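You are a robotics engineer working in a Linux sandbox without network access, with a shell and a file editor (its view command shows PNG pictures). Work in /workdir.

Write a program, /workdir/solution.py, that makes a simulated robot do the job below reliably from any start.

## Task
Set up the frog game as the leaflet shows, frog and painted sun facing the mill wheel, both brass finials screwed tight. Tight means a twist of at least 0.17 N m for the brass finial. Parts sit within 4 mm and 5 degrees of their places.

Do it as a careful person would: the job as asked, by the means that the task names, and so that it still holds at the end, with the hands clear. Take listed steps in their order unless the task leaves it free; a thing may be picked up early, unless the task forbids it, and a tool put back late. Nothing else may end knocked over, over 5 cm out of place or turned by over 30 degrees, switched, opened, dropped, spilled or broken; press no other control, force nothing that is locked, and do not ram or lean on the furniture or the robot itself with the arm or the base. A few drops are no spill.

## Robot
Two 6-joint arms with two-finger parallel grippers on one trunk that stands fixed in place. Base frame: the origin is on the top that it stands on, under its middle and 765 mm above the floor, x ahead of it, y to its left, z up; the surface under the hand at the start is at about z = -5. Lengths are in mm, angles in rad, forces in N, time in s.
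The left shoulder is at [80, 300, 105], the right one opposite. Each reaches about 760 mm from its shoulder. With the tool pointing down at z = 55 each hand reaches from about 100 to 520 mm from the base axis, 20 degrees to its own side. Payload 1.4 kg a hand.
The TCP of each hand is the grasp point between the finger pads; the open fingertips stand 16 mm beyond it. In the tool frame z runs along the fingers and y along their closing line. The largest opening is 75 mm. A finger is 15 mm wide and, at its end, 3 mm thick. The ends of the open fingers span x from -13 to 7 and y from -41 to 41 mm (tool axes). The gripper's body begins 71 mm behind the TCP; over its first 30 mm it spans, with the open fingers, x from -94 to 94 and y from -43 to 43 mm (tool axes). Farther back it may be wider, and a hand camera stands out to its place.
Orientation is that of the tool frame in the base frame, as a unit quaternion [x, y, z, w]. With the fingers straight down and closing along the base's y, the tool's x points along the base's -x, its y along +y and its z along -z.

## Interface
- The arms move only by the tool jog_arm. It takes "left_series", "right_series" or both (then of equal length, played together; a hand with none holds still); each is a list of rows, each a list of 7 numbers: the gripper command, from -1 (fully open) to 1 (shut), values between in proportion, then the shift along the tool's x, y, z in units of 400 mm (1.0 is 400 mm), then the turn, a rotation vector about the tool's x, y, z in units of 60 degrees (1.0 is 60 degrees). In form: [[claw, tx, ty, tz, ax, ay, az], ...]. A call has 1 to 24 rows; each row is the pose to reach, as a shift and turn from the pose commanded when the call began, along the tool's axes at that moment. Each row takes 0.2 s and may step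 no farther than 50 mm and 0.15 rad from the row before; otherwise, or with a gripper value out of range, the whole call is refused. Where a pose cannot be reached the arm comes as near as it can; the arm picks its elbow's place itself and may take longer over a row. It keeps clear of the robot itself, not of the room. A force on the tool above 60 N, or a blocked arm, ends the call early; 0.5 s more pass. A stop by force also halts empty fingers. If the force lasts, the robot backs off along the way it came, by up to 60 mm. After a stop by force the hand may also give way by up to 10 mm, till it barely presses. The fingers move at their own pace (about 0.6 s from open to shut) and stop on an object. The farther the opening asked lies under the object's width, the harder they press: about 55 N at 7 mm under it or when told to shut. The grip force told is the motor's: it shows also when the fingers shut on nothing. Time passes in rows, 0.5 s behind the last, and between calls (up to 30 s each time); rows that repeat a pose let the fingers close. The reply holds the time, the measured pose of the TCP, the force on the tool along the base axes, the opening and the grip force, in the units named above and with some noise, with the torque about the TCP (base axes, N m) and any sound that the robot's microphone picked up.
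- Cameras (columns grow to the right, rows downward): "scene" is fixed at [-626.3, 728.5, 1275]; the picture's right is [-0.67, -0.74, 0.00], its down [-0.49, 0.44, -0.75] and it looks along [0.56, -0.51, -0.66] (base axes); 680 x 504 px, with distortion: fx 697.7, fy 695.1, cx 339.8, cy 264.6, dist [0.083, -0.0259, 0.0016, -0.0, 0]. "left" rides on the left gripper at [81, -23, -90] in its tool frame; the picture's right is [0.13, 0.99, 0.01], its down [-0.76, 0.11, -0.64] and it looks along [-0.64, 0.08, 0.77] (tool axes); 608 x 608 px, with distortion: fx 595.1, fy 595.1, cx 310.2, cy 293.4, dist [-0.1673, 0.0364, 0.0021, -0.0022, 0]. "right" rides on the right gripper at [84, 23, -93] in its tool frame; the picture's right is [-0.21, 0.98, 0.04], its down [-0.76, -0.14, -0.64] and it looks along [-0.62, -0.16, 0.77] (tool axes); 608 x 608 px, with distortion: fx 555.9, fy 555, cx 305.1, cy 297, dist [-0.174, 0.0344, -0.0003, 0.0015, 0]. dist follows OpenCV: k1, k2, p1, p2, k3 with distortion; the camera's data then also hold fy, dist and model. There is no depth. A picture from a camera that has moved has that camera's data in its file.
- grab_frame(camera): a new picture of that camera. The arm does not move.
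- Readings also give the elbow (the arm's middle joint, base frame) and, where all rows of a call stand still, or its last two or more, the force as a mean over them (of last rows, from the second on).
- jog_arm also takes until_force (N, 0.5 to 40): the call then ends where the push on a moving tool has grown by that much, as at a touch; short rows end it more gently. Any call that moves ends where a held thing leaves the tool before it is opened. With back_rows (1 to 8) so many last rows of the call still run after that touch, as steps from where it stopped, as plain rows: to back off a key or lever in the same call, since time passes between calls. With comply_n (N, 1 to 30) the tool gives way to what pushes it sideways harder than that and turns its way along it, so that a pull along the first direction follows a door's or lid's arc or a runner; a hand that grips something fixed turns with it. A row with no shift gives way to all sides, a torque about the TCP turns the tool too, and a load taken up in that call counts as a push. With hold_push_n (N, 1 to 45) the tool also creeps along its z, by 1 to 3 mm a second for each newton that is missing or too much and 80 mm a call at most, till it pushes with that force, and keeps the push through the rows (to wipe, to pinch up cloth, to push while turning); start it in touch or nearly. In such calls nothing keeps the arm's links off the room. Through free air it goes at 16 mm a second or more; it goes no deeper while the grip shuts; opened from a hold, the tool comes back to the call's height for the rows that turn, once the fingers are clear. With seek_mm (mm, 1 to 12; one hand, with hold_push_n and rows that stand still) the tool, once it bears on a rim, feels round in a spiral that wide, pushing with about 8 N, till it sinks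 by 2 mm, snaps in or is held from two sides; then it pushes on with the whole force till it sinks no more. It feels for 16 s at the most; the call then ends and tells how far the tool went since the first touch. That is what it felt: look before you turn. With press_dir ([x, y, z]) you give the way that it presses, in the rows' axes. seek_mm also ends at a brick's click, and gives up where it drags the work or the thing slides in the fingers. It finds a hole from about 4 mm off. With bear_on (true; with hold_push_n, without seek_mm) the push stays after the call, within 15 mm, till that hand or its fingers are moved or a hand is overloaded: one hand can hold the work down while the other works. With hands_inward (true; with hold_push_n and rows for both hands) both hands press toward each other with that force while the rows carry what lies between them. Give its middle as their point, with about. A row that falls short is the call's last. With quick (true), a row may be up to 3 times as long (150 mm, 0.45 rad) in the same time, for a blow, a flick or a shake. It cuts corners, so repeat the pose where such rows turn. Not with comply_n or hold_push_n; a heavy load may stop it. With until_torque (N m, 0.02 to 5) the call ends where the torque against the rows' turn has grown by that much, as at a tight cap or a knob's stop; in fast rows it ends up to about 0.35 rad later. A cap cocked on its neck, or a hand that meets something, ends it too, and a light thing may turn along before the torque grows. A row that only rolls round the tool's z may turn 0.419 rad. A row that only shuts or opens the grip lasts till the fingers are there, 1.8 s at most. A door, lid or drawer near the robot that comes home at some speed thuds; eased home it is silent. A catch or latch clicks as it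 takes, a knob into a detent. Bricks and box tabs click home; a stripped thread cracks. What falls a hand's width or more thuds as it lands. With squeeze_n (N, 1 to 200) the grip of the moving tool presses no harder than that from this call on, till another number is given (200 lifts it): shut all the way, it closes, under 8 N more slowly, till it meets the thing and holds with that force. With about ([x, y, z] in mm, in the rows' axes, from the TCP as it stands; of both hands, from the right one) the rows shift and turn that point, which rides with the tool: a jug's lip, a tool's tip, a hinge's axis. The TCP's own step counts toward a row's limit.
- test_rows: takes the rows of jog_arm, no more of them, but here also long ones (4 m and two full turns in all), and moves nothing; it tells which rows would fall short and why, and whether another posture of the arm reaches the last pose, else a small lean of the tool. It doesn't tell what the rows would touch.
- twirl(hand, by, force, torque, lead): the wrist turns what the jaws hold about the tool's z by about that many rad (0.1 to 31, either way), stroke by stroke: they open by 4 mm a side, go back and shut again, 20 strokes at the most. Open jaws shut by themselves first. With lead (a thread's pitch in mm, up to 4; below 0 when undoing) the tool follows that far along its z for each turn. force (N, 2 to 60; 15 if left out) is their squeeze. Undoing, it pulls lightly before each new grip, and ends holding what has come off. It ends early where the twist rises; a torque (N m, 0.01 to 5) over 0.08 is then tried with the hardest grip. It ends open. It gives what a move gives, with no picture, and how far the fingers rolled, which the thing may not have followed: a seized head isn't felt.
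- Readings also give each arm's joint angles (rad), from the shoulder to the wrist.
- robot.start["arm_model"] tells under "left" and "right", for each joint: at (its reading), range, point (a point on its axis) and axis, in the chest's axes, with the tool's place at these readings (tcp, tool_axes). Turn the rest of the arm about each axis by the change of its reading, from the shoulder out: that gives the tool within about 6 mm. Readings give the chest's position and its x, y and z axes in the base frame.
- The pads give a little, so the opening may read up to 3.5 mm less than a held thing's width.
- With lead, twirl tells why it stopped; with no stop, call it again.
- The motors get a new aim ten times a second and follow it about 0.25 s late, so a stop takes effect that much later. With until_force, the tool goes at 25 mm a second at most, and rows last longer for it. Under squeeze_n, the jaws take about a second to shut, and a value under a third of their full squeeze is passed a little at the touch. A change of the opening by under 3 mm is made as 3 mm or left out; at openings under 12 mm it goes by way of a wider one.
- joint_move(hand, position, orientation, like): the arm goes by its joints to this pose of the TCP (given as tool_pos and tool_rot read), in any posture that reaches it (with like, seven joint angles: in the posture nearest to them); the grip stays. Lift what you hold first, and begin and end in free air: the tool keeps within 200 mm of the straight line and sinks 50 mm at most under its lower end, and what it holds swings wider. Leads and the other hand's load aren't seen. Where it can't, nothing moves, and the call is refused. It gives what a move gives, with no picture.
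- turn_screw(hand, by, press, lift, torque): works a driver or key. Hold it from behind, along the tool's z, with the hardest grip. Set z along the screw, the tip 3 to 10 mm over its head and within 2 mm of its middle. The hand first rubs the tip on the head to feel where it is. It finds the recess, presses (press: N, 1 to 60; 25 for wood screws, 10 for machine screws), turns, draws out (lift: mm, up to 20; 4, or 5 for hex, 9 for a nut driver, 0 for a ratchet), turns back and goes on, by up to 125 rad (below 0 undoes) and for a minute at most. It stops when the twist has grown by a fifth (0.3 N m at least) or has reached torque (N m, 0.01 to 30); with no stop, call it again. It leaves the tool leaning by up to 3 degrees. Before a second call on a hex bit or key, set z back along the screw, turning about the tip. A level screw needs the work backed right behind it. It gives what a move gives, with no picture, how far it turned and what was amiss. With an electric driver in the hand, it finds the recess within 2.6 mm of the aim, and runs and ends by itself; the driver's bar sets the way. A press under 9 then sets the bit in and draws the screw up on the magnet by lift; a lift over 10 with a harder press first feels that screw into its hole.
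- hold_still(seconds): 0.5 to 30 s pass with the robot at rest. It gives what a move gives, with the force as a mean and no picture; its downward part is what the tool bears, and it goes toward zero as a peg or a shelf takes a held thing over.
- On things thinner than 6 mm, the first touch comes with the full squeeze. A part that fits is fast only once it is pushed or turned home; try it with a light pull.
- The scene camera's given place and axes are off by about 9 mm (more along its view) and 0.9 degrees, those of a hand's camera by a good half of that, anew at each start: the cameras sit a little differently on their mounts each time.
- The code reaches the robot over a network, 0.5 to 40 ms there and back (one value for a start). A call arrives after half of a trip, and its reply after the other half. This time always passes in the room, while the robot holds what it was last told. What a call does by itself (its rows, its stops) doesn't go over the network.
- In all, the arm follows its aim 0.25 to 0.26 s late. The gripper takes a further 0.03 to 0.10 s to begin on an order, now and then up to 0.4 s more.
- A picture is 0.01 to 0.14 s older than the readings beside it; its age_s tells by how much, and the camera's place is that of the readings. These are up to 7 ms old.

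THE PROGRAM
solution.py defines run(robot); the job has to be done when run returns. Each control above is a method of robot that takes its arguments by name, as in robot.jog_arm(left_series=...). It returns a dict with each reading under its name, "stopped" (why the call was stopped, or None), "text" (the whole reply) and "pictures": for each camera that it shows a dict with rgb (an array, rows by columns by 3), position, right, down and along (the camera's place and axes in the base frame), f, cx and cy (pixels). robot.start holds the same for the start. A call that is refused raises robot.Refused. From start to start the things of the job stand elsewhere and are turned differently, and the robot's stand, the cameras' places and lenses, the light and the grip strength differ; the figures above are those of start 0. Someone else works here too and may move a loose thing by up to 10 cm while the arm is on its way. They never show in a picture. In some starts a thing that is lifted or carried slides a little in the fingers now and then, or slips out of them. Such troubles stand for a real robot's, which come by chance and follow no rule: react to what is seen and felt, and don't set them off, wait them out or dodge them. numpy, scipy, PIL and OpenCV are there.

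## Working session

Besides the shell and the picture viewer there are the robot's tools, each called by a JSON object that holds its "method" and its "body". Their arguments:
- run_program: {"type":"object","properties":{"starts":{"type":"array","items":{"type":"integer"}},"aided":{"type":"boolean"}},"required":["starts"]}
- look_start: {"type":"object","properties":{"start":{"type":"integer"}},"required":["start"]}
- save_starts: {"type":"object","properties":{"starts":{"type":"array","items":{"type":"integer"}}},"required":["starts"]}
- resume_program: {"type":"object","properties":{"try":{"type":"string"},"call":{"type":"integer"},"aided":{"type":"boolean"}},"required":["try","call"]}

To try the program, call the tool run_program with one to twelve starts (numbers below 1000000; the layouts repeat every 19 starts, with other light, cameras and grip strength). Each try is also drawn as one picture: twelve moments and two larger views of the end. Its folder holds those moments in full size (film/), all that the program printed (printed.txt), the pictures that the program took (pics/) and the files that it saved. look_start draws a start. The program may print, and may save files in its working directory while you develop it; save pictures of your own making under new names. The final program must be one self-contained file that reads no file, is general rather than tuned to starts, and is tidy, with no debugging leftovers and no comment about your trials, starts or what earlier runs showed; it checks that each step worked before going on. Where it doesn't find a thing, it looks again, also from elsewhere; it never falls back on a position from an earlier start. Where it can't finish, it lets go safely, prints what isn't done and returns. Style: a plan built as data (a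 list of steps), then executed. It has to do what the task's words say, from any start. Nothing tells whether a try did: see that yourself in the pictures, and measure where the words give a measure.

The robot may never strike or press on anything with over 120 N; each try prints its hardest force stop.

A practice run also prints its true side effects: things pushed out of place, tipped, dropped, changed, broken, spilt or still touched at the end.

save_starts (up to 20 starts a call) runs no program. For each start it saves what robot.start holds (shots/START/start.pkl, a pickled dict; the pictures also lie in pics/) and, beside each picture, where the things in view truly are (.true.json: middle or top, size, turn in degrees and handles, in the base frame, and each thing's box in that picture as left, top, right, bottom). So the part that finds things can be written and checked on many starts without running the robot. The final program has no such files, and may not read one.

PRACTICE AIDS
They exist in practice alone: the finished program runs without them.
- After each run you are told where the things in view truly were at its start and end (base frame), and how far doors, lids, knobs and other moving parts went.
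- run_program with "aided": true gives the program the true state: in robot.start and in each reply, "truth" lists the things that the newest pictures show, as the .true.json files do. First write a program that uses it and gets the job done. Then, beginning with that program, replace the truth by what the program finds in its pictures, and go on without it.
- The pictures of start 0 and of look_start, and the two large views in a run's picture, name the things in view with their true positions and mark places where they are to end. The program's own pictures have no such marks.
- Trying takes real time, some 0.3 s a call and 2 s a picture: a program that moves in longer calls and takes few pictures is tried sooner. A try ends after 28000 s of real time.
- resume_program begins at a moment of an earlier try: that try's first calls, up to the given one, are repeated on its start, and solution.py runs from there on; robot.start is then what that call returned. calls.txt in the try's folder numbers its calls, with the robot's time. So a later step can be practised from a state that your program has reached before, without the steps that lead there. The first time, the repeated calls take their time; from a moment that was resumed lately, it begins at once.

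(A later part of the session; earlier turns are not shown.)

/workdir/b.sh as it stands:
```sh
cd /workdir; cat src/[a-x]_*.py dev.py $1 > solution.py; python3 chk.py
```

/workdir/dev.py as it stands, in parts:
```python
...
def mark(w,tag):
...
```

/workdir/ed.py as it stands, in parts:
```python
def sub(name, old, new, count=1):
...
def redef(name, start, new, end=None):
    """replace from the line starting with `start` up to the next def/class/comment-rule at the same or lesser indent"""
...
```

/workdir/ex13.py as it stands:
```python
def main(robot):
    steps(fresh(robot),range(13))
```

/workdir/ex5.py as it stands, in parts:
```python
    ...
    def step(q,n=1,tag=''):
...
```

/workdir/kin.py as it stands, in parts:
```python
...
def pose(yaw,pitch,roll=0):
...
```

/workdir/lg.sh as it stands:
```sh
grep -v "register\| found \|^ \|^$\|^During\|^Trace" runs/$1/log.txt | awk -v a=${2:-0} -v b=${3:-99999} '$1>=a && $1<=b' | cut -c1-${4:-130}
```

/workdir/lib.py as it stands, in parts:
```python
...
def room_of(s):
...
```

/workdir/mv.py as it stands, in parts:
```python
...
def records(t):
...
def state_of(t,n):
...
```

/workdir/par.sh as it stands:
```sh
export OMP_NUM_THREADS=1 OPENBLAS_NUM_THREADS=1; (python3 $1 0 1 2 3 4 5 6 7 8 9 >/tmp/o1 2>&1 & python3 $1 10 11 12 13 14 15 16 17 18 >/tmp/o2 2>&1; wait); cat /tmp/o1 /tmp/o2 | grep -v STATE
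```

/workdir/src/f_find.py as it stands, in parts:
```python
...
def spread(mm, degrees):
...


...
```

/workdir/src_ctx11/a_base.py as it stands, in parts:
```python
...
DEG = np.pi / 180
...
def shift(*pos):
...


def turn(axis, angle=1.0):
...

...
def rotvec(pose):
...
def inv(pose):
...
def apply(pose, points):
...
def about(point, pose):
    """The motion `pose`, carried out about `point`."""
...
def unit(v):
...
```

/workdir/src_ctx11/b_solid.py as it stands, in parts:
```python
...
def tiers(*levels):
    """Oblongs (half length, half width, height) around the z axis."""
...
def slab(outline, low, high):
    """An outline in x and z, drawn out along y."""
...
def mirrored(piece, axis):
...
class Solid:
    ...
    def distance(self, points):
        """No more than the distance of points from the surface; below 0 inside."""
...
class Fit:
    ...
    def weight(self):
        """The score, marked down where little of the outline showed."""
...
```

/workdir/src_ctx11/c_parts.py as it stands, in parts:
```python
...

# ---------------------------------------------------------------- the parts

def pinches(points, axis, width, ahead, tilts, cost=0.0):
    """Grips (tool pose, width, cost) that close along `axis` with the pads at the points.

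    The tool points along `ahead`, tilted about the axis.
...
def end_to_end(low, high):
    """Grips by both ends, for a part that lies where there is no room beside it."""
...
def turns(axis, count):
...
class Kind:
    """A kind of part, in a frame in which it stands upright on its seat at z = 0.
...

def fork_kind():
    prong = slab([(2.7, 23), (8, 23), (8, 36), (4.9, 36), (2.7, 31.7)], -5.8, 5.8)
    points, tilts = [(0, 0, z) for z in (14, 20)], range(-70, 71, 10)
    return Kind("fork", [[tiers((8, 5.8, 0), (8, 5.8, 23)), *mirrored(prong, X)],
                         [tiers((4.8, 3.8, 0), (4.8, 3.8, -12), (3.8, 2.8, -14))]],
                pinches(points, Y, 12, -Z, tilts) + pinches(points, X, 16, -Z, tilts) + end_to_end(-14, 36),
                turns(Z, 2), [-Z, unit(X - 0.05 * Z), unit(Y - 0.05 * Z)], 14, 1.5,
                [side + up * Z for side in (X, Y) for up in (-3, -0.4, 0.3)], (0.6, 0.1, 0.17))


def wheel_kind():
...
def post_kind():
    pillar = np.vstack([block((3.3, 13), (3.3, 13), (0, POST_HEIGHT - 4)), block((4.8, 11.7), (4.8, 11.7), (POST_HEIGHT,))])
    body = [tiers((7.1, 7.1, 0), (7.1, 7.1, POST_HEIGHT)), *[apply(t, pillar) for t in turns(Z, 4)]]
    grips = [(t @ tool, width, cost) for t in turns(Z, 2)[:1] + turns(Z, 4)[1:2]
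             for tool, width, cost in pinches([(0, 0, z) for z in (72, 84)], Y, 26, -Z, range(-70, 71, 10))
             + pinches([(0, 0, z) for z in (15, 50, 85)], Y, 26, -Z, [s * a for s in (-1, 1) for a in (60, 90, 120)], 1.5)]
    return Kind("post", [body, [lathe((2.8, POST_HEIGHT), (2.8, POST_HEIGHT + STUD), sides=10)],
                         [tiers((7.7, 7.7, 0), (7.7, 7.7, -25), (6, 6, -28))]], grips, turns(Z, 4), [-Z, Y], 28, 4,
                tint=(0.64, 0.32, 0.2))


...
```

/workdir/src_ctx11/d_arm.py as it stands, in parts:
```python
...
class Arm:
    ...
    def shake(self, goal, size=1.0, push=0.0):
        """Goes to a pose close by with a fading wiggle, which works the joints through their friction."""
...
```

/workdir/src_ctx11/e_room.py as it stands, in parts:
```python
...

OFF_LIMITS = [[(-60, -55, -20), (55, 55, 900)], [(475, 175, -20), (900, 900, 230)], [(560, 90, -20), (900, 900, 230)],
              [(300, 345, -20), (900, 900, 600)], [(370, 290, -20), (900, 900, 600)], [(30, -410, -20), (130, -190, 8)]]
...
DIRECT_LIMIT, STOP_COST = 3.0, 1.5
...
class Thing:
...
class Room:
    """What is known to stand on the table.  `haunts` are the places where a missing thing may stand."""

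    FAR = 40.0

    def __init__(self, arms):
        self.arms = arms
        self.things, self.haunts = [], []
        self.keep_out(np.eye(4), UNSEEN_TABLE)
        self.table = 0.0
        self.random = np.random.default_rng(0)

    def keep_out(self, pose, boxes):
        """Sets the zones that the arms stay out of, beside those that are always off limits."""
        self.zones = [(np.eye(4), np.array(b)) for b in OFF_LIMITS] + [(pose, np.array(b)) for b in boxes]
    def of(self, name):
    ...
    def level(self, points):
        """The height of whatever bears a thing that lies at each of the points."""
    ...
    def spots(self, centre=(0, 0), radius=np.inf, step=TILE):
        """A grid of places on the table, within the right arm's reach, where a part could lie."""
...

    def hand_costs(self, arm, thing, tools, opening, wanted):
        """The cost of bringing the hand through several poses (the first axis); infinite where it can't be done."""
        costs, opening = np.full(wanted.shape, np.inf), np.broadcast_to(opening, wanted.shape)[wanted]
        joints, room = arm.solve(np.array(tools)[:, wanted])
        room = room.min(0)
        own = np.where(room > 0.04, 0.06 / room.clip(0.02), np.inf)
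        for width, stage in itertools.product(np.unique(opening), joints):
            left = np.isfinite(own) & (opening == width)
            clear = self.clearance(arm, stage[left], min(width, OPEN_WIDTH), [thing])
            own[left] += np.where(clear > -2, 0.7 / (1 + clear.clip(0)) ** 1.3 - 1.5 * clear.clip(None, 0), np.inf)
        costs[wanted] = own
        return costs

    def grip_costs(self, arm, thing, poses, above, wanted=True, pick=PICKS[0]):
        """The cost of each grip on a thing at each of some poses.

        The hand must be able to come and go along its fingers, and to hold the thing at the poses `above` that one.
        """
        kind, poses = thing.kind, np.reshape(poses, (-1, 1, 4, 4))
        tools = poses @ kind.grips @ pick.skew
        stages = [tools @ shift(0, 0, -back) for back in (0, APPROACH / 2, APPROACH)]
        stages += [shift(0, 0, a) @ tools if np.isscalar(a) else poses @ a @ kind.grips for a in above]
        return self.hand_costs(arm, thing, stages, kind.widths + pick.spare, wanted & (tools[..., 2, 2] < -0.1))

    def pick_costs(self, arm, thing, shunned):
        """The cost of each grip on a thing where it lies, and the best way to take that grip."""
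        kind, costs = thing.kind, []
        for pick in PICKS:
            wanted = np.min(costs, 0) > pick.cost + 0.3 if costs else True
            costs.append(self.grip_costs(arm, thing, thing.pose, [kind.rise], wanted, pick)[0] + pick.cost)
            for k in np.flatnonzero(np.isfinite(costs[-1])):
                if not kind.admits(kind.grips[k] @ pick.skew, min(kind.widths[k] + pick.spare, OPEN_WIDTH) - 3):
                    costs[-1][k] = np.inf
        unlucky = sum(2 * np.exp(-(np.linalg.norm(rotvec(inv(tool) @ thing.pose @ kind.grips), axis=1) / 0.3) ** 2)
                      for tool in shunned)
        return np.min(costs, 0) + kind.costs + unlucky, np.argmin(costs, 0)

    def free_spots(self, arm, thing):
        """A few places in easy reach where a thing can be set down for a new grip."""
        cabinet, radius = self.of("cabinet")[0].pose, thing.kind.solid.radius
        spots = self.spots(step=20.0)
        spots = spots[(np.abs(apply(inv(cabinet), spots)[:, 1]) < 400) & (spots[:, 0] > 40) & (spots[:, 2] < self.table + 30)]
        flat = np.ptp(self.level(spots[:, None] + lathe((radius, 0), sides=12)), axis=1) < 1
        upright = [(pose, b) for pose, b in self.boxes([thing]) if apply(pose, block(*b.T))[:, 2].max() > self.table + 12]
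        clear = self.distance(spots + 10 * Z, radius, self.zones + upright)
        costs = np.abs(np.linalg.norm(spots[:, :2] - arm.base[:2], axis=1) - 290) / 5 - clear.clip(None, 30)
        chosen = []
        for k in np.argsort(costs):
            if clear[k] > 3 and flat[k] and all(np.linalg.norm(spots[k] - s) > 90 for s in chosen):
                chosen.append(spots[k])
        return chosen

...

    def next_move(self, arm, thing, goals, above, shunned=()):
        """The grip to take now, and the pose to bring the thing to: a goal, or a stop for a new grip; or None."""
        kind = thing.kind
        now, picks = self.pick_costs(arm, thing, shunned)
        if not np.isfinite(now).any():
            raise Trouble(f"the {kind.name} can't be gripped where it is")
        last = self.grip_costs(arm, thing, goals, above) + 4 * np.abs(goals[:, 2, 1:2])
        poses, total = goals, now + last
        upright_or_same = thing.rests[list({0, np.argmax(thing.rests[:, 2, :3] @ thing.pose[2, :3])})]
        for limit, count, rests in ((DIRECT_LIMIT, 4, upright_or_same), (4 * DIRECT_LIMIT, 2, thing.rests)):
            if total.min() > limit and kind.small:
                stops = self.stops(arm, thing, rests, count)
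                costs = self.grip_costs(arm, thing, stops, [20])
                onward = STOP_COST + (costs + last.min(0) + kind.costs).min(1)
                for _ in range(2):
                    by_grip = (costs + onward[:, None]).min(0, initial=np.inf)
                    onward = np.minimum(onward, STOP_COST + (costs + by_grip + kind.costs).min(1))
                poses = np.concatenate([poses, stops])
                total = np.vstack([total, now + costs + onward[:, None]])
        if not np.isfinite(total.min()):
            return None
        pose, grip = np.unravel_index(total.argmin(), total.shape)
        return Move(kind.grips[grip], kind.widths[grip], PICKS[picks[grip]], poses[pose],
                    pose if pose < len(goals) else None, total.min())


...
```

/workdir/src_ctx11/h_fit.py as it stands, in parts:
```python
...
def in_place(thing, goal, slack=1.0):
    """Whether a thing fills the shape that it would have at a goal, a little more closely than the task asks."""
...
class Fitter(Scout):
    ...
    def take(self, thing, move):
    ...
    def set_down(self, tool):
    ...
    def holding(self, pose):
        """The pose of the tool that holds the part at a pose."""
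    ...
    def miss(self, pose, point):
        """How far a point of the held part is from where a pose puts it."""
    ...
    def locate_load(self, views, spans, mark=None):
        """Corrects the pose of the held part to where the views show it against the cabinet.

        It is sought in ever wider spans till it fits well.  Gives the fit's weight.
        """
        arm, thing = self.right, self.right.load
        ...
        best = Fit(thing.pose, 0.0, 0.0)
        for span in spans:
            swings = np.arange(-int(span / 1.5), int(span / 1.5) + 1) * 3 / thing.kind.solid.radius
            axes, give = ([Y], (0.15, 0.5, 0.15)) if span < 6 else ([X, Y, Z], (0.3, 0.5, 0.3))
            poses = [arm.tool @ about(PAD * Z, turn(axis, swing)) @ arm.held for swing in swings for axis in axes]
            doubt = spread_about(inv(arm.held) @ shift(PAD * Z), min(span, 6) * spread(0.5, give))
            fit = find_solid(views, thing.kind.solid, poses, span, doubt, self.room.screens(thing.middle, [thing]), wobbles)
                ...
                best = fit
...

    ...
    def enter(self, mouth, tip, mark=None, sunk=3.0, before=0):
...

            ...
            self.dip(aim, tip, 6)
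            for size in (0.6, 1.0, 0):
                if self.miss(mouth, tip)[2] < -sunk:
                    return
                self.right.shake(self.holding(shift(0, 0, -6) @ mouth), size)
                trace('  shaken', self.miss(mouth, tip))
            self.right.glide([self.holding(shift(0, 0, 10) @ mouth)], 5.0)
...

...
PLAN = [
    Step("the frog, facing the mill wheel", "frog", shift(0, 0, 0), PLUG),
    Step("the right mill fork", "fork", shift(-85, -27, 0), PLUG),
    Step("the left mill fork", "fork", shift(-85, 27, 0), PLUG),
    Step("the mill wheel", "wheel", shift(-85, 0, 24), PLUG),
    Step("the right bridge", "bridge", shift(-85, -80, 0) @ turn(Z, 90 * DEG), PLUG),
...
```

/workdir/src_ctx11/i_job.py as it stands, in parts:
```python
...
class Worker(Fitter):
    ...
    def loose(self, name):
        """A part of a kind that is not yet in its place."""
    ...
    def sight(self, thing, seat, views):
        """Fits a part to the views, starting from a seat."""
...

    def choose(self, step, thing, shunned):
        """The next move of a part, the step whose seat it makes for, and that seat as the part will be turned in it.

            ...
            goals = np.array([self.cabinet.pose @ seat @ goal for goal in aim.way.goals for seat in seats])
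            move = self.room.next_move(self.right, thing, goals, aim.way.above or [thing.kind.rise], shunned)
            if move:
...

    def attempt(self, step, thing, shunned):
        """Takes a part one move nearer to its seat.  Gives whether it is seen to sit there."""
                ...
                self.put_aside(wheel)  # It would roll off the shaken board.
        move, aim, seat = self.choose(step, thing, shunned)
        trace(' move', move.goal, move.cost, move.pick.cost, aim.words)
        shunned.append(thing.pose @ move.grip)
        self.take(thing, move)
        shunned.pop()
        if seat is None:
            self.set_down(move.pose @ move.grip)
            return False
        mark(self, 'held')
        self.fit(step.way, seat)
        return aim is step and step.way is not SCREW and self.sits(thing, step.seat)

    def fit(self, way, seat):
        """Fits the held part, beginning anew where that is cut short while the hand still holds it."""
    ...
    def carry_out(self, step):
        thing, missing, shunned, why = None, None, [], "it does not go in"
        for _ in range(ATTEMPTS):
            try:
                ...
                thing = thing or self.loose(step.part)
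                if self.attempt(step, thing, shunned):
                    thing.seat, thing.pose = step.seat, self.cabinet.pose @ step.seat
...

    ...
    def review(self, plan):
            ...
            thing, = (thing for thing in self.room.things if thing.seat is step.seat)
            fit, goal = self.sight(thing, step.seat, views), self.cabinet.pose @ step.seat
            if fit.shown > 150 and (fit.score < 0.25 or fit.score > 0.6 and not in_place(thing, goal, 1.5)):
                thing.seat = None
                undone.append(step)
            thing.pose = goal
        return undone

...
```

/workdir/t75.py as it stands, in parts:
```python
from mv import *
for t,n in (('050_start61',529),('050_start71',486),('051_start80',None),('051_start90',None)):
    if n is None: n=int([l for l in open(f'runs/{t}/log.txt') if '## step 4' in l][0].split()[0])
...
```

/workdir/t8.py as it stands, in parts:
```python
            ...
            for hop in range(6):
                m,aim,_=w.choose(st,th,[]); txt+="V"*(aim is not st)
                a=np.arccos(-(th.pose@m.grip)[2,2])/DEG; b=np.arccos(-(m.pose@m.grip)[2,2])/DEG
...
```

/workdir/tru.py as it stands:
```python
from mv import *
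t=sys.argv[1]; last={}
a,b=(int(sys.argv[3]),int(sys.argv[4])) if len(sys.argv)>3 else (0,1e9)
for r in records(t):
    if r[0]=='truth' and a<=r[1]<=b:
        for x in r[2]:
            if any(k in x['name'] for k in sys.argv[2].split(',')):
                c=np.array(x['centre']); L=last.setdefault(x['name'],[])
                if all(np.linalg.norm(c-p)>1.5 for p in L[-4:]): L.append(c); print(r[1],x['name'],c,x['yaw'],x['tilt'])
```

```bash
cd /workdir && python3 - <<'E'
from ed import *
sub('e','[(-60, -55, -20), (55, 55, 900)]','[(-90, -85, -20), (70, 85, 900)]')
sub('e','(spots[:, 0] > 40)','(spots[:, 0] > 10)')
sub('e','((DIRECT_LIMIT, 4, upright_or_same), (4 * DIRECT_LIMIT, 2, thing.rests)):','''((DIRECT_LIMIT, 4, upright_or_same), (2 * DIRECT_LIMIT, 12, upright_or_same),
                                    (4 * DIRECT_LIMIT, 3, thing.rests)):''')
E
cat > t79.py <<'E'
from lib import *
import os
def drops(w,st,th,rng,n):
    room=w.room; K=th.kind; o=th.middle; seat=(w.cabinet.pose@st.seat)[:3,3]; out=[]
    while len(out)<n:
        p=o+unit((seat-o)*[1,1,0])*rng.uniform(0,70)+rng.normal(size=3)*[35,35,0]; p[2]=room.level(p)
        rests=K.rests[:K.stable]; r=rests[rng.integers(1,len(rests))] if len(rests)>1 else rests[0]
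        t=Thing(K,shift(p)@turn(Z,rng.uniform(0,7))@r); pts=apply(t.pose,K.solid.points)+.3*Z
        if all(x.kind.solid.distance(apply(inv(x.pose),pts)).min()>0 for x in room.things if x is not th and np.linalg.norm(x.middle-t.middle)<x.kind.solid.radius+K.solid.radius): out.append(t.pose)
    return out
if __name__=='__main__':
  for s in map(int,sys.argv[1:]):
    w=room_of(s); room=w.room; R=w.right; cab=w.cabinet.pose; out=[]; t0=time.time(); rng=np.random.default_rng(s); bad=[]
    for i,st in enumerate(PLAN):
        if not [t for t in room.of(st.part) if t.seat is None]: continue
        th=w.loose(st.part)
        if th.kind.small:
            txt=''
            for p in drops(w,st,th,rng,6):
                th.pose=p; c=room.pick_costs(R,th,[])[0].min(); txt+='X' if c>99 else '%d'%min(9,c)
                if c>4: bad.append((i,p,c))
            out.append(st.part[:3]+':'+txt)
        th.pose=cab@st.seat; th.seat=st.seat
    print(s,' '.join(out),'%.0fs'%(time.time()-t0)); pickle.dump(bad,open(f'/tmp/bad{s}.pkl','wb'))
E
time sh par.sh t79.py
```

```text
0 fro:321221 for:521211 for:222113 whe:000000 bri:111111 bri:111111 pos:521310 pos:232214 fin:011011 fin:111101 13s
1 fro:201111 for:221221 for:212X22 whe:000001 bri:111111 bri:111111 pos:023022 pos:221403 fin:210011 fin:112020 14s
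2 fro:111101 for:64X1X3 for:131412 whe:101010 bri:111111 bri:111111 pos:232X0X pos:XX4333 fin:4X50X1 fin:111111 12s
3 fro:003111 for:211210 for:1X2X23 whe:000000 bri:111111 bri:111111 pos:0X3312 pos:213122 fin:111111 fin:21X011 14s
4 fro:003311 for:013201 for:211111 whe:000010 bri:111111 bri:111111 pos:213403 pos:1XXXX2 fin:111001 fin:XX3XXX 14s
5 fro:310010 for:121112 for:12X122 whe:000000 bri:111111 bri:111111 pos:323164 pos:34X041 fin:111111 fin:121510 15s
6 fro:011100 for:211122 for:211112 whe:011111 bri:111111 bri:111111 pos:220030 pos:324222 fin:114122 fin:101111 14s
7 fro:010013 for:242122 for:111231 whe:112004 bri:111111 bri:111111 pos:X33101 pos:5XX5XX fin:2022X1 fin:112121 13s
8 fro:201000 for:211312 for:132121 whe:011001 bri:111111 bri:111111 pos:236133 pos:348X31 fin:101121 fin:111111 13s
9 fro:211110 for:211122 for:111144 whe:X1X221 bri:111111 bri:111111 pos:213230 pos:845434 fin:X23X95 fin:111254 12s
10 fro:101021 for:51002X for:223214 whe:010000 bri:111111 bri:111111 pos:200024 pos:216104 fin:111111 fin:011111 13s
11 fro:121312 for:001214 for:22133X whe:001100 bri:110111 bri:111111 pos:X20300 pos:301540 fin:111111 fin:211111 13s
12 fro:110221 for:121425 for:122211 whe:000000 bri:111111 bri:111111 pos:621500 pos:41X126 fin:911310 fin:113204 13s
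13 fro:111000 for:342111 for:233112 whe:114111 bri:111111 bri:111111 pos:224003 pos:112320 fin:110111 fin:211561 13s
14 fro:116100 for:212213 for:412112 whe:000100 bri:111011 bri:111111 pos:222242 pos:132300 fin:111X12 fin:111111 15s
15 fro:100003 for:721211 for:212225 whe:010100 bri:111111 bri:011011 pos:200334 pos:4X3223 fin:111111 fin:181111 15s
16 fro:011000 for:111122 for:X31422 whe:100010 bri:111111 bri:111111 pos:022233 pos:340331 fin:311111 fin:XX1111 14s
17 fro:031310 for:102612 for:2X1225 whe:010000 bri:111111 bri:111111 pos:202X43 pos:XX3367 fin:100111 fin:801111 14s
18 fro:126103 for:213202 for:214231 whe:100100 bri:101111 bri:111111 pos:122242 pos:035284 fin:210010 fin:211001 14s
real	2m14.107s
user	4m15.385s
sys	0m0.182s
```

```bash
cd /workdir && python3 - <<'E'
from ed import *
redef('c','def fork_kind','''def fork_kind():
    prong = slab([(2.7, 23), (8, 23), (8, 36), (4.9, 36), (2.7, 31.7)], -5.8, 5.8)
    grips = end_to_end(-14, 36)
    for axis, width in ((Y, 12), (X, 16)):
        grips += (pinches([14 * Z, 20 * Z], axis, width, -Z, range(-70, 71, 10))
                  + pinches([4 * Z, 16 * Z, 28 * Z], axis, width, -Z, FROM_ASIDE, 1.0))
    return Kind("fork", [[tiers((8, 5.8, 0), (8, 5.8, 23)), *mirrored(prong, X)],
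                         [tiers((4.8, 3.8, 0), (4.8, 3.8, -12), (3.8, 2.8, -14))]], grips,
                turns(Z, 2), [-Z, unit(X - 0.05 * Z), unit(Y - 0.05 * Z)], 14, 1.5,
                [side + up * Z for side in (X, Y) for up in (-3, -0.4, 0.3)], (0.6, 0.1, 0.17))''')
sub('c','[s * a for s in (-1, 1) for a in (60, 90, 120)], 1.5)]','FROM_ASIDE, 1.5)]')
sub('c','''# ---------------------------------------------------------------- the parts
''','''# ---------------------------------------------------------------- the parts

FROM_ASIDE = [side * tilt for side in (-1, 1) for tilt in range(50, 151, 20)]

''')
E
sh par.sh t79.py | cut -d' ' -f1,3,4,8,9; sh lg.sh 053_start92 200 420 150
```

```text
0 for:421111 for:222113 pos:421210 pos:222213
1 for:221221 for:212322 pos:023022 pos:221302
2 for:545163 for:121212 pos:222X0X pos:XX4333
3 for:211210 for:152523 pos:0X2212 pos:213122
4 for:013201 for:211111 pos:217403 pos:1XXXX2
5 for:121112 for:125122 pos:223164 pos:224041
6 for:211122 for:211112 pos:220030 pos:224222
7 for:232122 for:111231 pos:X24101 pos:5XX6XX
8 for:211312 for:132121 pos:236133 pos:364X31
9 for:211122 for:111144 pos:213220 pos:824324
10 for:510024 for:223214 pos:20002X pos:216104
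11 for:001214 for:221335 pos:X20200 pos:301430
12 for:121322 for:122211 pos:421300 pos:31X122
13 for:342111 for:223112 pos:223002 pos:112320
14 for:212212 for:212112 pos:222242 pos:122200
15 for:521211 for:212225 pos:200433 pos:463222
16 for:111122 for:531422 pos:022222 pos:240331
17 for:102612 for:251222 pos:202X43 pos:XX2264
18 for:213202 for:214231 pos:122232 pos:032264
208  examine fork 0.72 362.18 (1.28 0.02) 1.21
208  move 0 0.51 0 the right mill fork
212  take fork 12 0.80 132.63 [0.2 -0.9 -0.1]
214   shut 11.50 [1.2 -0.3 -0.5]
215   lift 0 [-1.0 0.3 -2.6]
216   weight 0.52 11.30
216 ## held
223   cabinet (2.12 0.00) (1.17 0.00) [6.0 6.0]
224    locate 3 [0.1, 0.1, 0.1] 0.40 283 [0.2 -0.1 -1.1] [0.0 -0.8 -0.1] 0.09
224    locate 8 [0.1, 0.1, 0.1] 0.76 308 [0.4 -0.6 -11.8] [1.4 -1.0 4.4] 0.05
224 AGAIN the fork has slid in the fingers
233   cabinet (2.06 0.00) (1.17 0.00) [6.0 6.0]
234    locate 3 [0.1, 0.1, 0.1] 0.77 340 [-0.2 1.2 0.3] [0.0 -0.1 -0.3] 0.05
242    locate 1 [0.1, 0.1] 0.75 237 [0.4 -0.4 0.2] [-0.0 -0.2 0.0] 0.04
242   hover [0.6 -0.0 -0.0] [0.0 -0.1 0.1]
246   dip [0.1 -0.2 -2.1]
247   shaken [0.2 -0.3 -2.2]
248   shaken [0.4 -0.0 -2.1]
249   shaken [0.4 -0.0 -2.1]
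256    locate 1 [0.1, 0.1] 0.75 236 [-0.1 0.6 0.3] [0.0 0.0 0.0] 0.05
256   hover [-0.3 1.2 0.7] [0.1 0.3 0.0]
261    locate 1 [0.1, 0.1] 0.75 236 [0.3 -1.0 -0.2] [0.0 0.0 0.0] 0.05
261   hover [0.2 -1.6 0.2] [0.0 0.1 -0.1]
265    locate 1 [0.1, 0.1] 0.75 224 [-0.1 1.0 0.3] [-0.0 -0.0 -0.0] 0.07
265   hover [-0.3 1.0 0.0] [0.1 0.2 -0.0]
268    locate 1 [0.1, 0.1] 0.74 237 [0.1 -0.4 -0.0] [0.0 -0.0 0.0] 0.06
268   hover [0.3 0.2 0.1] [0.0 0.1 0.2]
272   dip [-0.2 -0.2 -0.3]
273   shaken [-0.2 0.9 -0.3]
274   shaken [1.3 1.0 -0.2]
275   shaken [1.3 1.1 -0.2]
276 AGAIN the fork finds no way into its seat
285   cabinet (1.95 0.00) (1.85 0.00) [6.0 6.0]
286    locate 3 [0.1, 0.1, 0.1] 0.75 352 [-0.2 -0.2 0.6] [-0.0 0.0 0.1] 0.05
295    locate 1 [0.1, 0.1] 0.75 235 [0.2 0.6 -0.1] [0.0 -0.1 0.0] 0.09
295   hover [0.5 0.3 0.3] [0.0 0.1 -0.2]
299   dip [0.3 -0.6 -1.9]
300   shaken [0.3 -0.7 -1.9]
301   shaken [0.3 -0.7 -1.9]
302   shaken [0.3 -0.7 -1.9]
307    locate 1 [0.1, 0.1] 0.75 226 [-0.4 0.3 -0.3] [0.0 0.2 -0.0] 0.10
307   hover [-0.8 0.7 -0.6] [-0.2 0.5 -0.0]
311    locate 1 [0.1, 0.1] 0.76 237 [0.1 -0.5 0.1] [0.0 0.0 0.0] 0.04
311   hover [0.1 -0.6 -0.3] [-0.0 0.3 -0.1]
314    locate 1 [0.1, 0.1] 0.74 224 [-0.2 1.2 0.3] [-0.0 -0.0 -0.0] 0.12
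314   hover [0.2 1.3 0.9] [0.1 0.1 -0.3]
317    locate 1 [0.1, 0.1] 0.75 238 [0.0 -1.0 -0.3] [0.0 0.1 0.0] 0.07
317   hover [-0.4 -0.6 -0.4] [-0.0 0.5 -0.0]
322    locate 1 [0.1, 0.1] 0.77 236 [0.4 0.5 0.3] [0.0 0.1 0.0] 0.06
322   hover [0.6 -0.0 -0.3] [-0.0 0.4 -0.2]
326   dip [0.6 0.7 -2.1]
327   shaken [0.6 -0.1 -2.1]
328   shaken [0.4 0.1 -2.2]
329   shaken [0.4 0.1 -2.2]
330 AGAIN the fork finds no way into its seat
339   cabinet (1.75 0.00) (0.71 0.00) [6.0 6.0]
340    locate 3 [0.1, 0.1, 0.1] 0.75 352 [-0.3 -0.0 0.6] [-0.1 0.0 0.1] 0.08
348    locate 1 [0.1, 0.1] 0.74 225 [0.0 0.5 -0.2] [-0.0 -0.1 -0.0] 0.09
348   hover [-0.2 0.7 -0.4] [0.1 0.1 0.2]
353    locate 1 [0.1, 0.1] 0.75 237 [0.4 -0.4 0.1] [0.0 -0.0 0.0] 0.06
353   hover [-0.1 -0.7 -0.4] [0.1 0.2 0.0]
358    locate 1 [0.1, 0.1] 0.74 235 [0.5 0.2 0.4] [0.0 -0.1 0.0] 0.04
358   hover [0.5 -0.2 0.6] [0.0 0.1 -0.1]
362   dip [0.1 -0.4 -1.8]
363   shaken [0.2 -0.6 -1.7]
364   shaken [0.3 -0.9 -1.8]
365   shaken [0.3 -0.9 -1.8]
370    locate 1 [0.1, 0.1] 0.74 235 [-0.0 -0.5 -0.3] [-0.0 0.0 0.0] 0.03
370   hover [0.2 -0.1 -0.7] [0.1 -0.1 0.0]
374   dip [1.4 -0.2 -1.9]
375   shaken [0.6 -0.6 -1.9]
376   shaken [0.7 -0.6 -2.0]
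377   shaken [0.7 -0.6 -2.0]
378 AGAIN the fork finds no way into its seat
378 TROUBLE the fork finds no way into its seat
383   set down [0.6 -0.2 -0.3]
393  examine fork 0.66 532.24 (1.45 0.08) 2.16
393  move 0 0.49 0 the right mill fork
396  take fork 12 0.73 165.89 [-0.4 0.3 -0.1]
398   shut 11.50 [-0.3 -0.2 -0.9]
399   lift 0 [-0.7 -0.4 -1.8]
400   weight 0.92 11.50
400 ## held
407   cabinet (2.42 0.00) (1.98 0.00) [6.0 6.0]
408    locate 3 [0.1, 0.1, 0.1] 0.73 294 [-1.8 -0.5 1.0] [0.4 -0.4 0.1] 0.12
416    locate 1 [0.1, 0.1] 0.72 204 [-0.1 0.2 0.1] [-0.0 -0.0 -0.0] 0.06
416   hover [-0.4 0.6 -0.4] [0.1 -0.1 0.2]
419    locate 1 [0.1, 0.1] 0.71 207 [0.1 -0.3 0.4] [-0.0 -0.1 -0.0] 0.07
419    locate 8 [0.1, 0.1] 0.73 200 [0.6 -0.9 -0.2] [0.5 0.3 5.0] 0.06
419   hover [0.3 0.2 0.5] [0.1 -0.2 -0.0]
```

```bash
cd /workdir && for t in runs/05[03]_*; do n=$(grep "## review" $t/log.txt | cut -d' ' -f1); [ -n "$n" ] && echo $(basename $t) $(awk -v n=$n '$1>n && $2=="sits"{printf "%s:%s/%s%s ", substr($3,1,3),$5,$6,($7=="True"?"":"!")}' $t/log.txt); done; tail -22 runs/053_start92/log.txt | cut -c1-130
```

```text
050_start58 fro:0.67/1909 for:0.69/394 for:0.71/286 whe:0.60/820 bri:0.82/550 bri:0.77/386 pos:0.90/833 pos:0.74/668 pan:0.62/925 fen:0.82/987 fen:0.64/992 fin:0.61/444 fin:0.53/620
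050_start59 fro:0.64/1909 for:0.68/333 for:0.66/358 whe:0.57/818! bri:0.77/531 bri:0.79/460 pos:0.62/821 pos:0.78/616 pan:0.66/1057 fen:0.80/1037 fen:0.79/1066 fin:0.55/444 fin:0.58/464
050_start60 fro:0.67/1697 for:0.72/298 for:0.71/291 whe:0.62/835 bri:0.79/323 bri:0.78/321 pos:0.70/126 pos:0.78/440 pan:0.72/553 fen:0.82/745 fen:0.81/748 fin:0.58/169 fin:0.67/325
050_start63 fro:0.68/1680 for:0.77/297 for:0.69/315 whe:0.66/808 bri:0.83/472 bri:0.80/443 pos:0.72/290 pos:0.66/103 pan:0.79/685 fen:0.85/854 fen:0.83/484 fin:0.44/43 fin:0.59/115
050_start64 fro:0.69/1912 for:0.74/390 for:0.71/265 whe:0.69/821 bri:0.84/611 bri:0.82/547 pos:0.86/381 pos:0.61/153 pan:0.74/890 fen:0.85/974 fen:0.63/555! fin:0.61/311 fin:0.66/269
050_start65 fro:0.70/1887 for:0.73/326 for:0.70/319 whe:0.67/854 bri:0.81/494 bri:0.83/495 pos:0.76/162 pos:0.83/358 pan:0.77/851 fen:0.82/847 fen:0.67/738 fin:0.57/297 fin:0.58/167
050_start67 fro:0.73/1808 for:0.76/308 for:0.72/293 whe:0.68/866 bri:0.78/273 bri:0.80/332 pos:0.84/230 pos:0.83/348 pan:0.73/555 fen:0.84/751 fen:0.86/607 fin:0.66/316 fin:0.63/173
050_start70 fro:0.71/1884 for:0.76/307 for:0.75/380 whe:0.61/842 bri:0.82/318 bri:0.83/573 pos:0.78/362 pos:0.77/339 pan:0.66/956 fen:0.79/771 fen:0.87/964 fin:0.61/623 fin:0.66/308
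053_start76 fro:0.70/1659 for:0.71/345 for:0.69/342 whe:0.61/866 bri:0.82/567 bri:0.71/391 pos:0.79/203 pos:0.78/351 pan:0.72/923 fen:0.85/810 fen:0.83/807 fin:0.65/438 fin:0.52/161
053_start80 fro:0.66/1603 for:0.70/347 for:0.70/289 whe:0.62/829 bri:0.78/327 bri:0.80/378 pos:0.69/160 pos:0.54/152 pan:0.74/477 fen:0.82/835 fen:0.81/698 fin:0.61/209 fin:0.67/315
053_start81 fro:0.71/1881 for:0.75/384 for:0.75/361 whe:0.48/804 bri:0.82/516 bri:0.82/527 pos:0.68/705 pos:0.82/459 pan:0.69/990 fen:0.83/993 fen:0.84/666 fin:0.62/419 fin:0.64/408
053_start85 fro:0.66/1877 for:0.74/335 for:0.69/365 whe:0.64/840 bri:0.80/482 bri:0.78/416 pos:0.61/644 pos:0.68/250 pan:0.68/822 fen:0.85/937 fen:0.85/552 fin:0.63/153 fin:0.63/315
053_start88 fro:0.64/1719 for:0.60/309 for:0.68/315 whe:0.57/844 bri:0.65/411 bri:0.67/291 pos:0.75/275 pos:0.66/254 pan:0.64/664 fen:0.75/789 fen:0.68/554 fin:0.60/421 fin:0.49/104
053_start92 fro:0.68/1799 for:0.70/370 for:0.71/398 whe:0.61/853 bri:0.82/572 bri:0.76/583 pos:0.85/536 pos:0.71/383! pan:0.67/1018 fen:0.85/1087 fen:0.62/1092 fin:0.57/448 fin:0.60/208
053_start93 fro:0.69/1818 for:0.75/241 for:0.77/317 whe:0.64/689 bri:0.75/154 bri:0.76/263 pos:0.72/161 pos:0.75/286 pan:0.71/741 fen:0.81/574 fen:0.84/628 fin:0.64/310 fin:0.69/293
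1484     register right False 12 12 [0.6 0.3 -0.0]
1484  examine finial 0.55 458.16 (0.85 0.33) 1.00
1484 ## review
1486     register right False 354 358 [1.5 -0.1 0.5]
1489     register right False 351 387 [0.7 0.5 -0.0]
1491     register right False 353 387 [0.8 0.0 0.0]
1494     register right False 356 358 [1.5 0.2 0.5]
1494  sits frog rrrr 0.68 1799 True [0.2 0.1 0.8] [-0.1 -0.3 -0.1]
1494  sits fork rrrr 0.70 370 True [0.2 1.0 -0.0] [0.6 0.1 0.0]
1494  sits fork rrrr 0.71 398 True [0.4 0.2 0.6] [-0.1 -0.5 0.1]
1494  sits wheel rrrr 0.61 853 True [0.8 0.1 -0.7] [-0.4 0.3 -0.4]
1494  sits bridge rrrr 0.82 572 True [0.1 -0.1 -0.1] [-0.1 -0.1 0.0]
1494  sits bridge rrrr 0.76 583 True [-0.1 -0.1 -0.0] [-0.1 0.1 -0.3]
1494  sits post rrrr 0.85 536 True [0.1 0.2 0.2] [0.0 0.1 0.1]
1494  sits post rrrr 0.71 383 False [5.6 -0.1 4.4] [-0.2 0.8 1.8]
1494  sits panel rrrr 0.67 1018 True [0.7 -3.1 -0.1] [-1.4 0.0 0.1]
1494  sits fence rrrr 0.85 1087 True [-0.7 0.5 0.4] [-0.1 0.4 -0.1]
1494  sits fence rrrr 0.62 1092 True [0.3 -0.1 -3.7] [0.9 -2.0 1.1]
1494  sits finial rrrr 0.57 448 True [0.4 0.2 0.1] [-0.2 1.0 -0.1]
1494  sits finial rrrr 0.60 208 True [0.4 0.7 -0.3] [-0.0 -0.5 -0.1]
1494 REVIEW ['the left post']
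1494 ## end
```

```bash
cd /workdir && sh lg.sh 053_start90 150 300 150; python3 tru.py 053_start90 'brass frog' 0 300
```

```text
150 survey 20 779 [156.0 11.0 5.0 2.0]
150 ## step 0 frog
157  examine frog 0.61 1376.52 (0.78 0.02) 2.55
157  move None 13.81 1.20 the frog, facing the mill wheel
161  take frog 55 0.65 446.93 [-1.3 0.4 -0.8]
163   shut 56.20 [0.1 -0.4 -1.1]
164   lift 0 [-2.0 -0.6 -3.9]
165   weight 2.73 56.20
169   set down [2.2 2.5 1.5]
179  examine frog 0.58 1409.94 (1.82 0.04) 3.10
179  move 0 4.07 2.76 the frog, facing the mill wheel
182  take frog 44 0.50 454.85 [-0.3 -0.7 -1.3]
184   shut 46.70 [0.6 1.3 -1.3]
185   lift 0 [-1.8 -7.9 -8.3]
187   lift 0.50 [-2.9 -6.7 -6.6]
188   weight 2.45 46.70
188 ## held
195   cabinet (0.68 0.00) (0.68 0.00) [6.0 6.0]
196    locate 3 [0.1, 0.1, 0.1] 0.36 1017 [0.4 1.8 1.7] [0.3 3.3 -0.4] 0.12
196    locate 8 [0.1, 0.1, 0.1] 0.60 1053 [1.3 -0.9 1.3] [11.6 -2.3 -3.1] 0.03
196    locate 15 [0.1, 0.1, 0.1] 0.61 1044 [1.4 -0.9 1.4] [11.5 -2.5 -3.2] 0.03
196 AGAIN the frog has slid in the fingers
198 AGAIN the frog sits too far askew in the fingers
198 AGAIN the frog sits too far askew in the fingers
198 AGAIN the frog sits too far askew in the fingers
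198 TROUBLE the frog sits too far askew in the fingers
202   set down [-0.4 -0.9 0.9]
212  examine frog 0.67 1346.51 (0.99 0.01) 1.13
212  move 0 1.94 1.20 the frog, facing the mill wheel
216  take frog 44 0.64 432.64 [-0.4 0.2 -0.3]
218   shut 46.70 [2.2 1.5 2.0]
219   lift 0 [-1.4 -3.9 -6.5]
220   weight 2.89 46.70
220 ## held
227   cabinet (0.26 0.00) (0.96 0.00) [6.0 6.0]
228    locate 3 [0.1, 0.1, 0.1] 0.36 1052 [0.7 0.6 1.1] [0.6 -3.7 -0.7] 0.06
228    locate 8 [0.1, 0.1, 0.1] 0.60 1055 [-1.5 -0.9 0.3] [10.1 -0.4 -1.4] 0.06
228    locate 15 [0.1, 0.1, 0.1] 0.60 1056 [-1.4 -1.0 0.3] [10.1 -0.3 -1.4] 0.03
228 AGAIN the frog has slid in the fingers
230 AGAIN the frog sits too far askew in the fingers
230 AGAIN the frog sits too far askew in the fingers
230 AGAIN the frog sits too far askew in the fingers
230 TROUBLE the frog sits too far askew in the fingers
234   set down [-0.7 -5.3 1.7]
244  examine frog 0.65 1381.23 (1.83 0.02) 1.24
244  move 0 0.69 0 the frog, facing the mill wheel
248  take frog 44 0.70 440.69 [0.6 0.1 -1.8]
250   shut 45.60 [-0.4 -0.3 -0.0]
251   lift 0 [-0.5 -1.7 -7.0]
253   lift 0.50 [-0.3 -2.6 -6.1]
254   weight 2.24 45.60
254 ## held
262   cabinet (0.46 0.00) (0.68 0.00) [6.0 6.0]
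263    locate 3 [0.1, 0.1, 0.1] 0.60 1172 [0.2 -0.4 -0.4] [0.0 0.1 -0.0] 0.13
263    locate 8 [0.1, 0.1, 0.1] 0.60 1181 [0.2 -0.4 -0.5] [0.0 0.3 -0.0] 0.15
263    locate 15 [0.1, 0.1, 0.1] 0.60 1180 [0.1 -0.4 -0.5] [0.0 0.3 -0.2] 0.16
271    locate 1 [0.1, 0.1] 0.58 818 [0.6 1.3 -0.3] [-0.0 -0.1 -0.1] 0.15
271    locate 8 [0.1, 0.1] 0.58 819 [0.7 1.5 -0.6] [-0.5 0.2 -0.3] 0.19
271   hover [0.6 1.8 1.1] [0.1 -0.1 0.0]
276    locate 1 [0.1, 0.1] 0.58 818 [0.2 -0.9 -0.1] [-0.0 0.0 -0.0] 0.09
276    locate 8 [0.1, 0.1] 0.59 818 [0.2 -0.9 -0.1] [-0.2 0.1 -0.0] 0.11
276   hover [0.9 -0.7 -0.1] [0.0 0.2 -0.0]
281    locate 1 [0.1, 0.1] 0.57 819 [0.3 0.9 -0.1] [-0.0 0.1 -0.0] 0.18
281    locate 8 [0.1, 0.1] 0.58 824 [0.4 1.0 -0.2] [-0.4 0.1 -0.2] 0.13
281   hover [0.3 0.9 -0.5] [0.1 0.2 0.0]
285    locate 1 [0.1, 0.1] 0.57 812 [0.3 -0.1 0.1] [-0.0 0.1 -0.0] 0.13
285    locate 8 [0.1, 0.1] 0.58 810 [0.4 -0.1 -0.1] [-0.2 0.3 -0.2] 0.09
285   hover [0.1 0.6 0.1] [0.1 0.3 0.1]
288    locate 1 [0.1, 0.1] 0.58 819 [-0.0 -0.6 0.2] [-0.0 -0.3 0.0] 0.14
288    locate 8 [0.1, 0.1] 0.58 817 [-0.0 -0.7 0.4] [0.1 -0.5 0.1] 0.08
288   hover [-0.4 -0.5 0.4] [-0.0 -0.0 0.2]
292   dip [0.2 -0.2 -5.6]
294   lowered 1 [0.5 0.2 1.0] [0.0 -0.3 0.2]
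299  sits frog rl 0.61 803 True [1.0 -0.1 0.9] [0.0 -1.3 -0.1]
299 ## step 1 fork
6 brass frog [  -7. -485.   20.] 167.0 102
174 brass frog [ 103. -111.   28.] 31.0 41
193 brass frog [ 356. -349.  104.] -106.0 12
207 brass frog [124. -15.  32.] 9.0 0
225 brass frog [ 352. -350.  103.] -105.0 10
239 brass frog [145.  78.  32.] -12.0 0
259 brass frog [ 353. -353.  103.] -103.0 1
270 brass frog [ 355. -350.  100.] -103.0 1
275 brass frog [ 355. -353.   99.] -103.0 1
298 brass frog [ 355. -352.   80.] -103.0 0
```

```bash
cd /workdir && python3 - <<'E'
from ed import *
sub('e','''    """What is known to stand on the table.  `haunts` are the places where a missing thing may stand."""
''','''    """What is known to stand on the table.

    `haunts` are the places where a missing thing may stand, and `shunned` the poses of the tool at which
    the present step has failed.
    """
''')
sub('e','self.things, self.haunts = [], []','self.things, self.haunts, self.shunned = [], [], []')
sub('e','''        return self.hand_costs(arm, thing, stages, kind.widths + pick.spare, wanted & (tools[..., 2, 2] < -0.1))
''','''        unlucky = sum(2 * np.exp(-(((tools - tool) / (0.4, 0.4, 0.4, 40)) ** 2).sum((-1, -2))) for tool in self.shunned)
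        return unlucky + self.hand_costs(arm, thing, stages, kind.widths + pick.spare, wanted & (tools[..., 2, 2] < -0.1))
''')
sub('e','def pick_costs(self, arm, thing, shunned):','def pick_costs(self, arm, thing):')
sub('e','''        unlucky = sum(2 * np.exp(-(np.linalg.norm(rotvec(inv(tool) @ thing.pose @ kind.grips), axis=1) / 0.3) ** 2)
                      for tool in shunned)
        return np.min(costs, 0) + kind.costs + unlucky, np.argmin(costs, 0)''','''        return np.min(costs, 0) + kind.costs, np.argmin(costs, 0)''')
sub('e','def next_move(self, arm, thing, goals, above, shunned=()):','def next_move(self, arm, thing, goals, above):')
sub('e','self.pick_costs(arm, thing, shunned)','self.pick_costs(arm, thing)')
sub('e','''    def hand_costs(self''','''    @contextlib.contextmanager
    def trying(self, tool):
        """Leaves a pose of the tool shunned if the work at it ends in trouble."""
        self.shunned.append(tool)
        yield
        self.shunned.pop()

    def hand_costs(self''')
sub('i','def choose(self, step, thing, shunned):','def choose(self, step, thing):')
sub('i','or [thing.kind.rise], shunned)','or [thing.kind.rise])')
sub('i','def attempt(self, step, thing, shunned):','def attempt(self, step, thing):')
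sub('i','''        shunned.append(thing.pose @ move.grip)
        self.take(thing, move)
        shunned.pop()
        if seat is None:
            self.set_down(move.pose @ move.grip)
            return False
        mark(self, 'held')
        self.fit(step.way, seat)
''','''        with self.room.trying(thing.pose @ move.grip):
            self.take(thing, move)
        with self.room.trying(move.pose @ move.grip):
            if seat is None:
                self.set_down(move.pose @ move.grip)
                return False
            mark(self, 'held')
            self.fit(step.way, seat)
''')
sub('i','''        thing, missing, shunned, why = None, None, [], "it does not go in"
''','''        thing, missing, why = None, None, "it does not go in"
        self.room.shunned.clear()
''')
sub('i','self.attempt(step, thing, shunned)','self.attempt(step, thing)')
sub('i','''            fit, goal = self.sight(thing, step.seat, views), self.cabinet.pose @ step.seat
            if fit.shown > 150 and (fit.score < 0.25 or fit.score > 0.6 and not in_place(thing, goal, 1.5)):
                thing.seat = None
                undone.append(step)
            thing.pose = goal
''','''            fit = self.sight(thing, step.seat, views)
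            thing.pose = self.cabinet.pose @ step.seat
            if fit.shown > 150 and fit.score < 0.33:
                thing.seat = None
                undone.append(step)
''')
sub('h','''        It is sought in ever wider spans till it fits well.  Gives the fit's weight.
''','''        Till it fits well, it is sought in ever wider spans, as if swung about the closing line, and at last
        about any axis.  Gives the fit's weight.
''')
sub('h','''        for span in spans:
''','''        for span, axes, give in [(span, [Y], 0.15) for span in spans] + [(spans[-1], [X, Y, Z], 0.3)]:
''')
sub('h','''            axes, give = ([Y], (0.15, 0.5, 0.15)) if span < 6 else ([X, Y, Z], (0.3, 0.5, 0.3))
''','')
sub('h','spread(0.5, give))','spread(0.5, (give, 0.5, give)))')
sub('h','''            for size in (0.6, 1.0, 0):
                if self.miss(mouth, tip)[2] < -sunk:
                    return
                self.right.shake(self.holding(shift(0, 0, -6) @ mouth), size)
''','''            for size, swing in ((0.6, 0), (1.0, 0), (0.6, 2), (0.6, -2), (0, 0)):
                if self.miss(mouth, tip)[2] < -sunk:
                    return
                twisted = about(apply(mouth, tip), turn(Z, swing / self.right.load.kind.solid.radius))
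                self.right.shake(self.holding(shift(0, 0, -6) @ twisted @ mouth), size)
''')
E
sed -i 's/w.choose(st,th,\[\])/w.choose(st,th)/; s/pick_costs(R,th,\[\])/pick_costs(R,th)/' t8.py t75.py t79.py; sh b.sh ex13.py; time sh par.sh t8.py
```

```text
UNDEFINED shunned attempt
ATTR? min 1355
ATTR? min 990
ATTR? clip 1356
0 pan523:[6 32/41 p1.2 4.0]x0 g4 n29 n23 7s
1 fro525:[44 20/20 p1.2 2.0] pan524:[6 40/48 p1.2 4.1]x0 g4 n29 n17 6s
2 pan545:[6 35/55 p1.2 5.6]x0 g9 n19 n15 6s
3 n29 n31 10s
4 bri371:V[11 0/0 4.8]V[58 30/60 1.8][16 10/10 1.0] n30 n31 29s
5 pan561:[6 55/60 p1.2 4.4]x0 g4 n29 n19 6s
6 whe490:[31 38/36 p1.2 2.6] n29 n27 8s
7 pan564:[6 45/54 p1.2 4.5]x0 g5 n23 n17 6s
8 whe521:[31 22/20 p1.2 1.9] bri365:[58 29/70 p1.2 4.2] pan547:[6 30/50 p1.2 5.6]x0 g8 n23 n17 6s
9 whe603:[36 31/33 p1.2 4.9][31 7/20 0.6] bri423:[58 30/60 p1.8 4.0] n25 n25 6s
1078
10 fro228:[44 2/0 p1.2 2.2] bri394:V[58 30/60 2.2][16 10/10 0.8] n31 n25 9s
11 whe528:[31 14/22 p0.5 2.0] pan524:[6 38/48 p1.2 4.1]x0 g4 n29 n21 6s
12 fro557:[44 20/20 p1.2 4.1][44 10/10 0.6] n25 n25 6s
13 n26 n27 6s
14 fro186:[55 32/30 7.2][44 54/40 p1.8 3.3] bri421:V[58 30/30 4.8]V[58 30/60 1.9][16 10/10 0.9] n31 n31 18s
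15 n27 n29 6s
16 whe537:[31 16/22 p1.2 3.2] pan589:[6 50/56 p1.2 4.4]x0 g4 n25 n17 4s
17 bri351:[58 33/70 p1.2 3.9] pan542:[6 25/43 p1.2 4.7]x0 g6 n29 n27 7s
18 whe490:[31 11/20 p0.5 2.5] bri350:[58 30/60 p1.8 4.1] n23 n21 7s
341
real	1m31.434s
user	2m36.827s
sys	0m2.423s
```

```bash
cd /workdir && python3 - <<'E'
from ed import *
sub('i','self.choose(step, thing, shunned)','self.choose(step, thing)')
sub('e','costs = self.grip_costs(arm, thing, stops, [20])','costs = np.vstack([self.grip_costs(arm, thing, some, [20]) for some in np.array_split(stops, count)])')
E
sh b.sh ex13.py; python3 t8.py 4 14; cat > t80.py <<'E'
from mv import *
w=state_of('053_start87',288); room=w.room; R=w.right; cab=w.cabinet.pose
th=w.loose('fork'); th.pose=[r for r in records('053_start87') if r[0]=='fit' and r[1]==338][-1][4]
for k in range(3):
    m,aim,_=w.choose(PLAN[1],th); print(m.width,m.cost,m.pick.cost,m.goal,np.arccos(-(th.pose@m.grip)[2,2])/DEG,m.pose[:3,3],m.pose[2,2]); th.pose=m.pose
    if m.goal is not None: break
print(room.grip_costs(R,th,np.zeros((0,4,4)),[20]).shape)
E
python3 t80.py; sed -i "s/('051_start80',None),('051_start90',None)/('053_start80',None),('053_start90',None)/" t75.py; python3 t75.py
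```

```text
ATTR? min 1355
ATTR? min 990
ATTR? clip 1356
4 bri371:V[11 0/0 4.8]V[58 30/60 1.8][16 10/10 1.0] n30 n31 25s
14 fro186:[55 32/30 7.2][44 54/40 p1.8 3.3] bri421:V[58 30/30 4.8]V[58 30/60 1.9][16 10/10 0.9] n31 n31 17s
212
16 15.584433626459875 0.5 None 16.804598002144825 [   9.28 -587.92   -1.83] 2.220446049250313e-16
16 7.536676264540039 0 None 39.99999999999999 [ 118.75 -579.      6.37] 0.9999999999999998
12 0.45186690465199697 0 0 10.000000000000085 [ 342.22 -238.16   54.37] 1.0
(0, 312)
050_start61  |V[11 0/0 4.8]V[58 30/60 1.8][16 10/10 1.0] |[16 10/10 0.7]
050_start71  |V[58 31/30 4.8]V[58 30/60 1.9][16 10/10 0.8] |[11 13/0 4.7][58 30/60 1.9]
053_start80  |V[11 1/0 4.9]V[58 30/60 1.8][16 10/10 1.0] |[16 10/10 0.7]
053_start90  |V[58 30/30 4.9]V[58 30/60 1.9][16 10/10 0.8] |[11 12/0 4.7][58 30/60 1.9]
```

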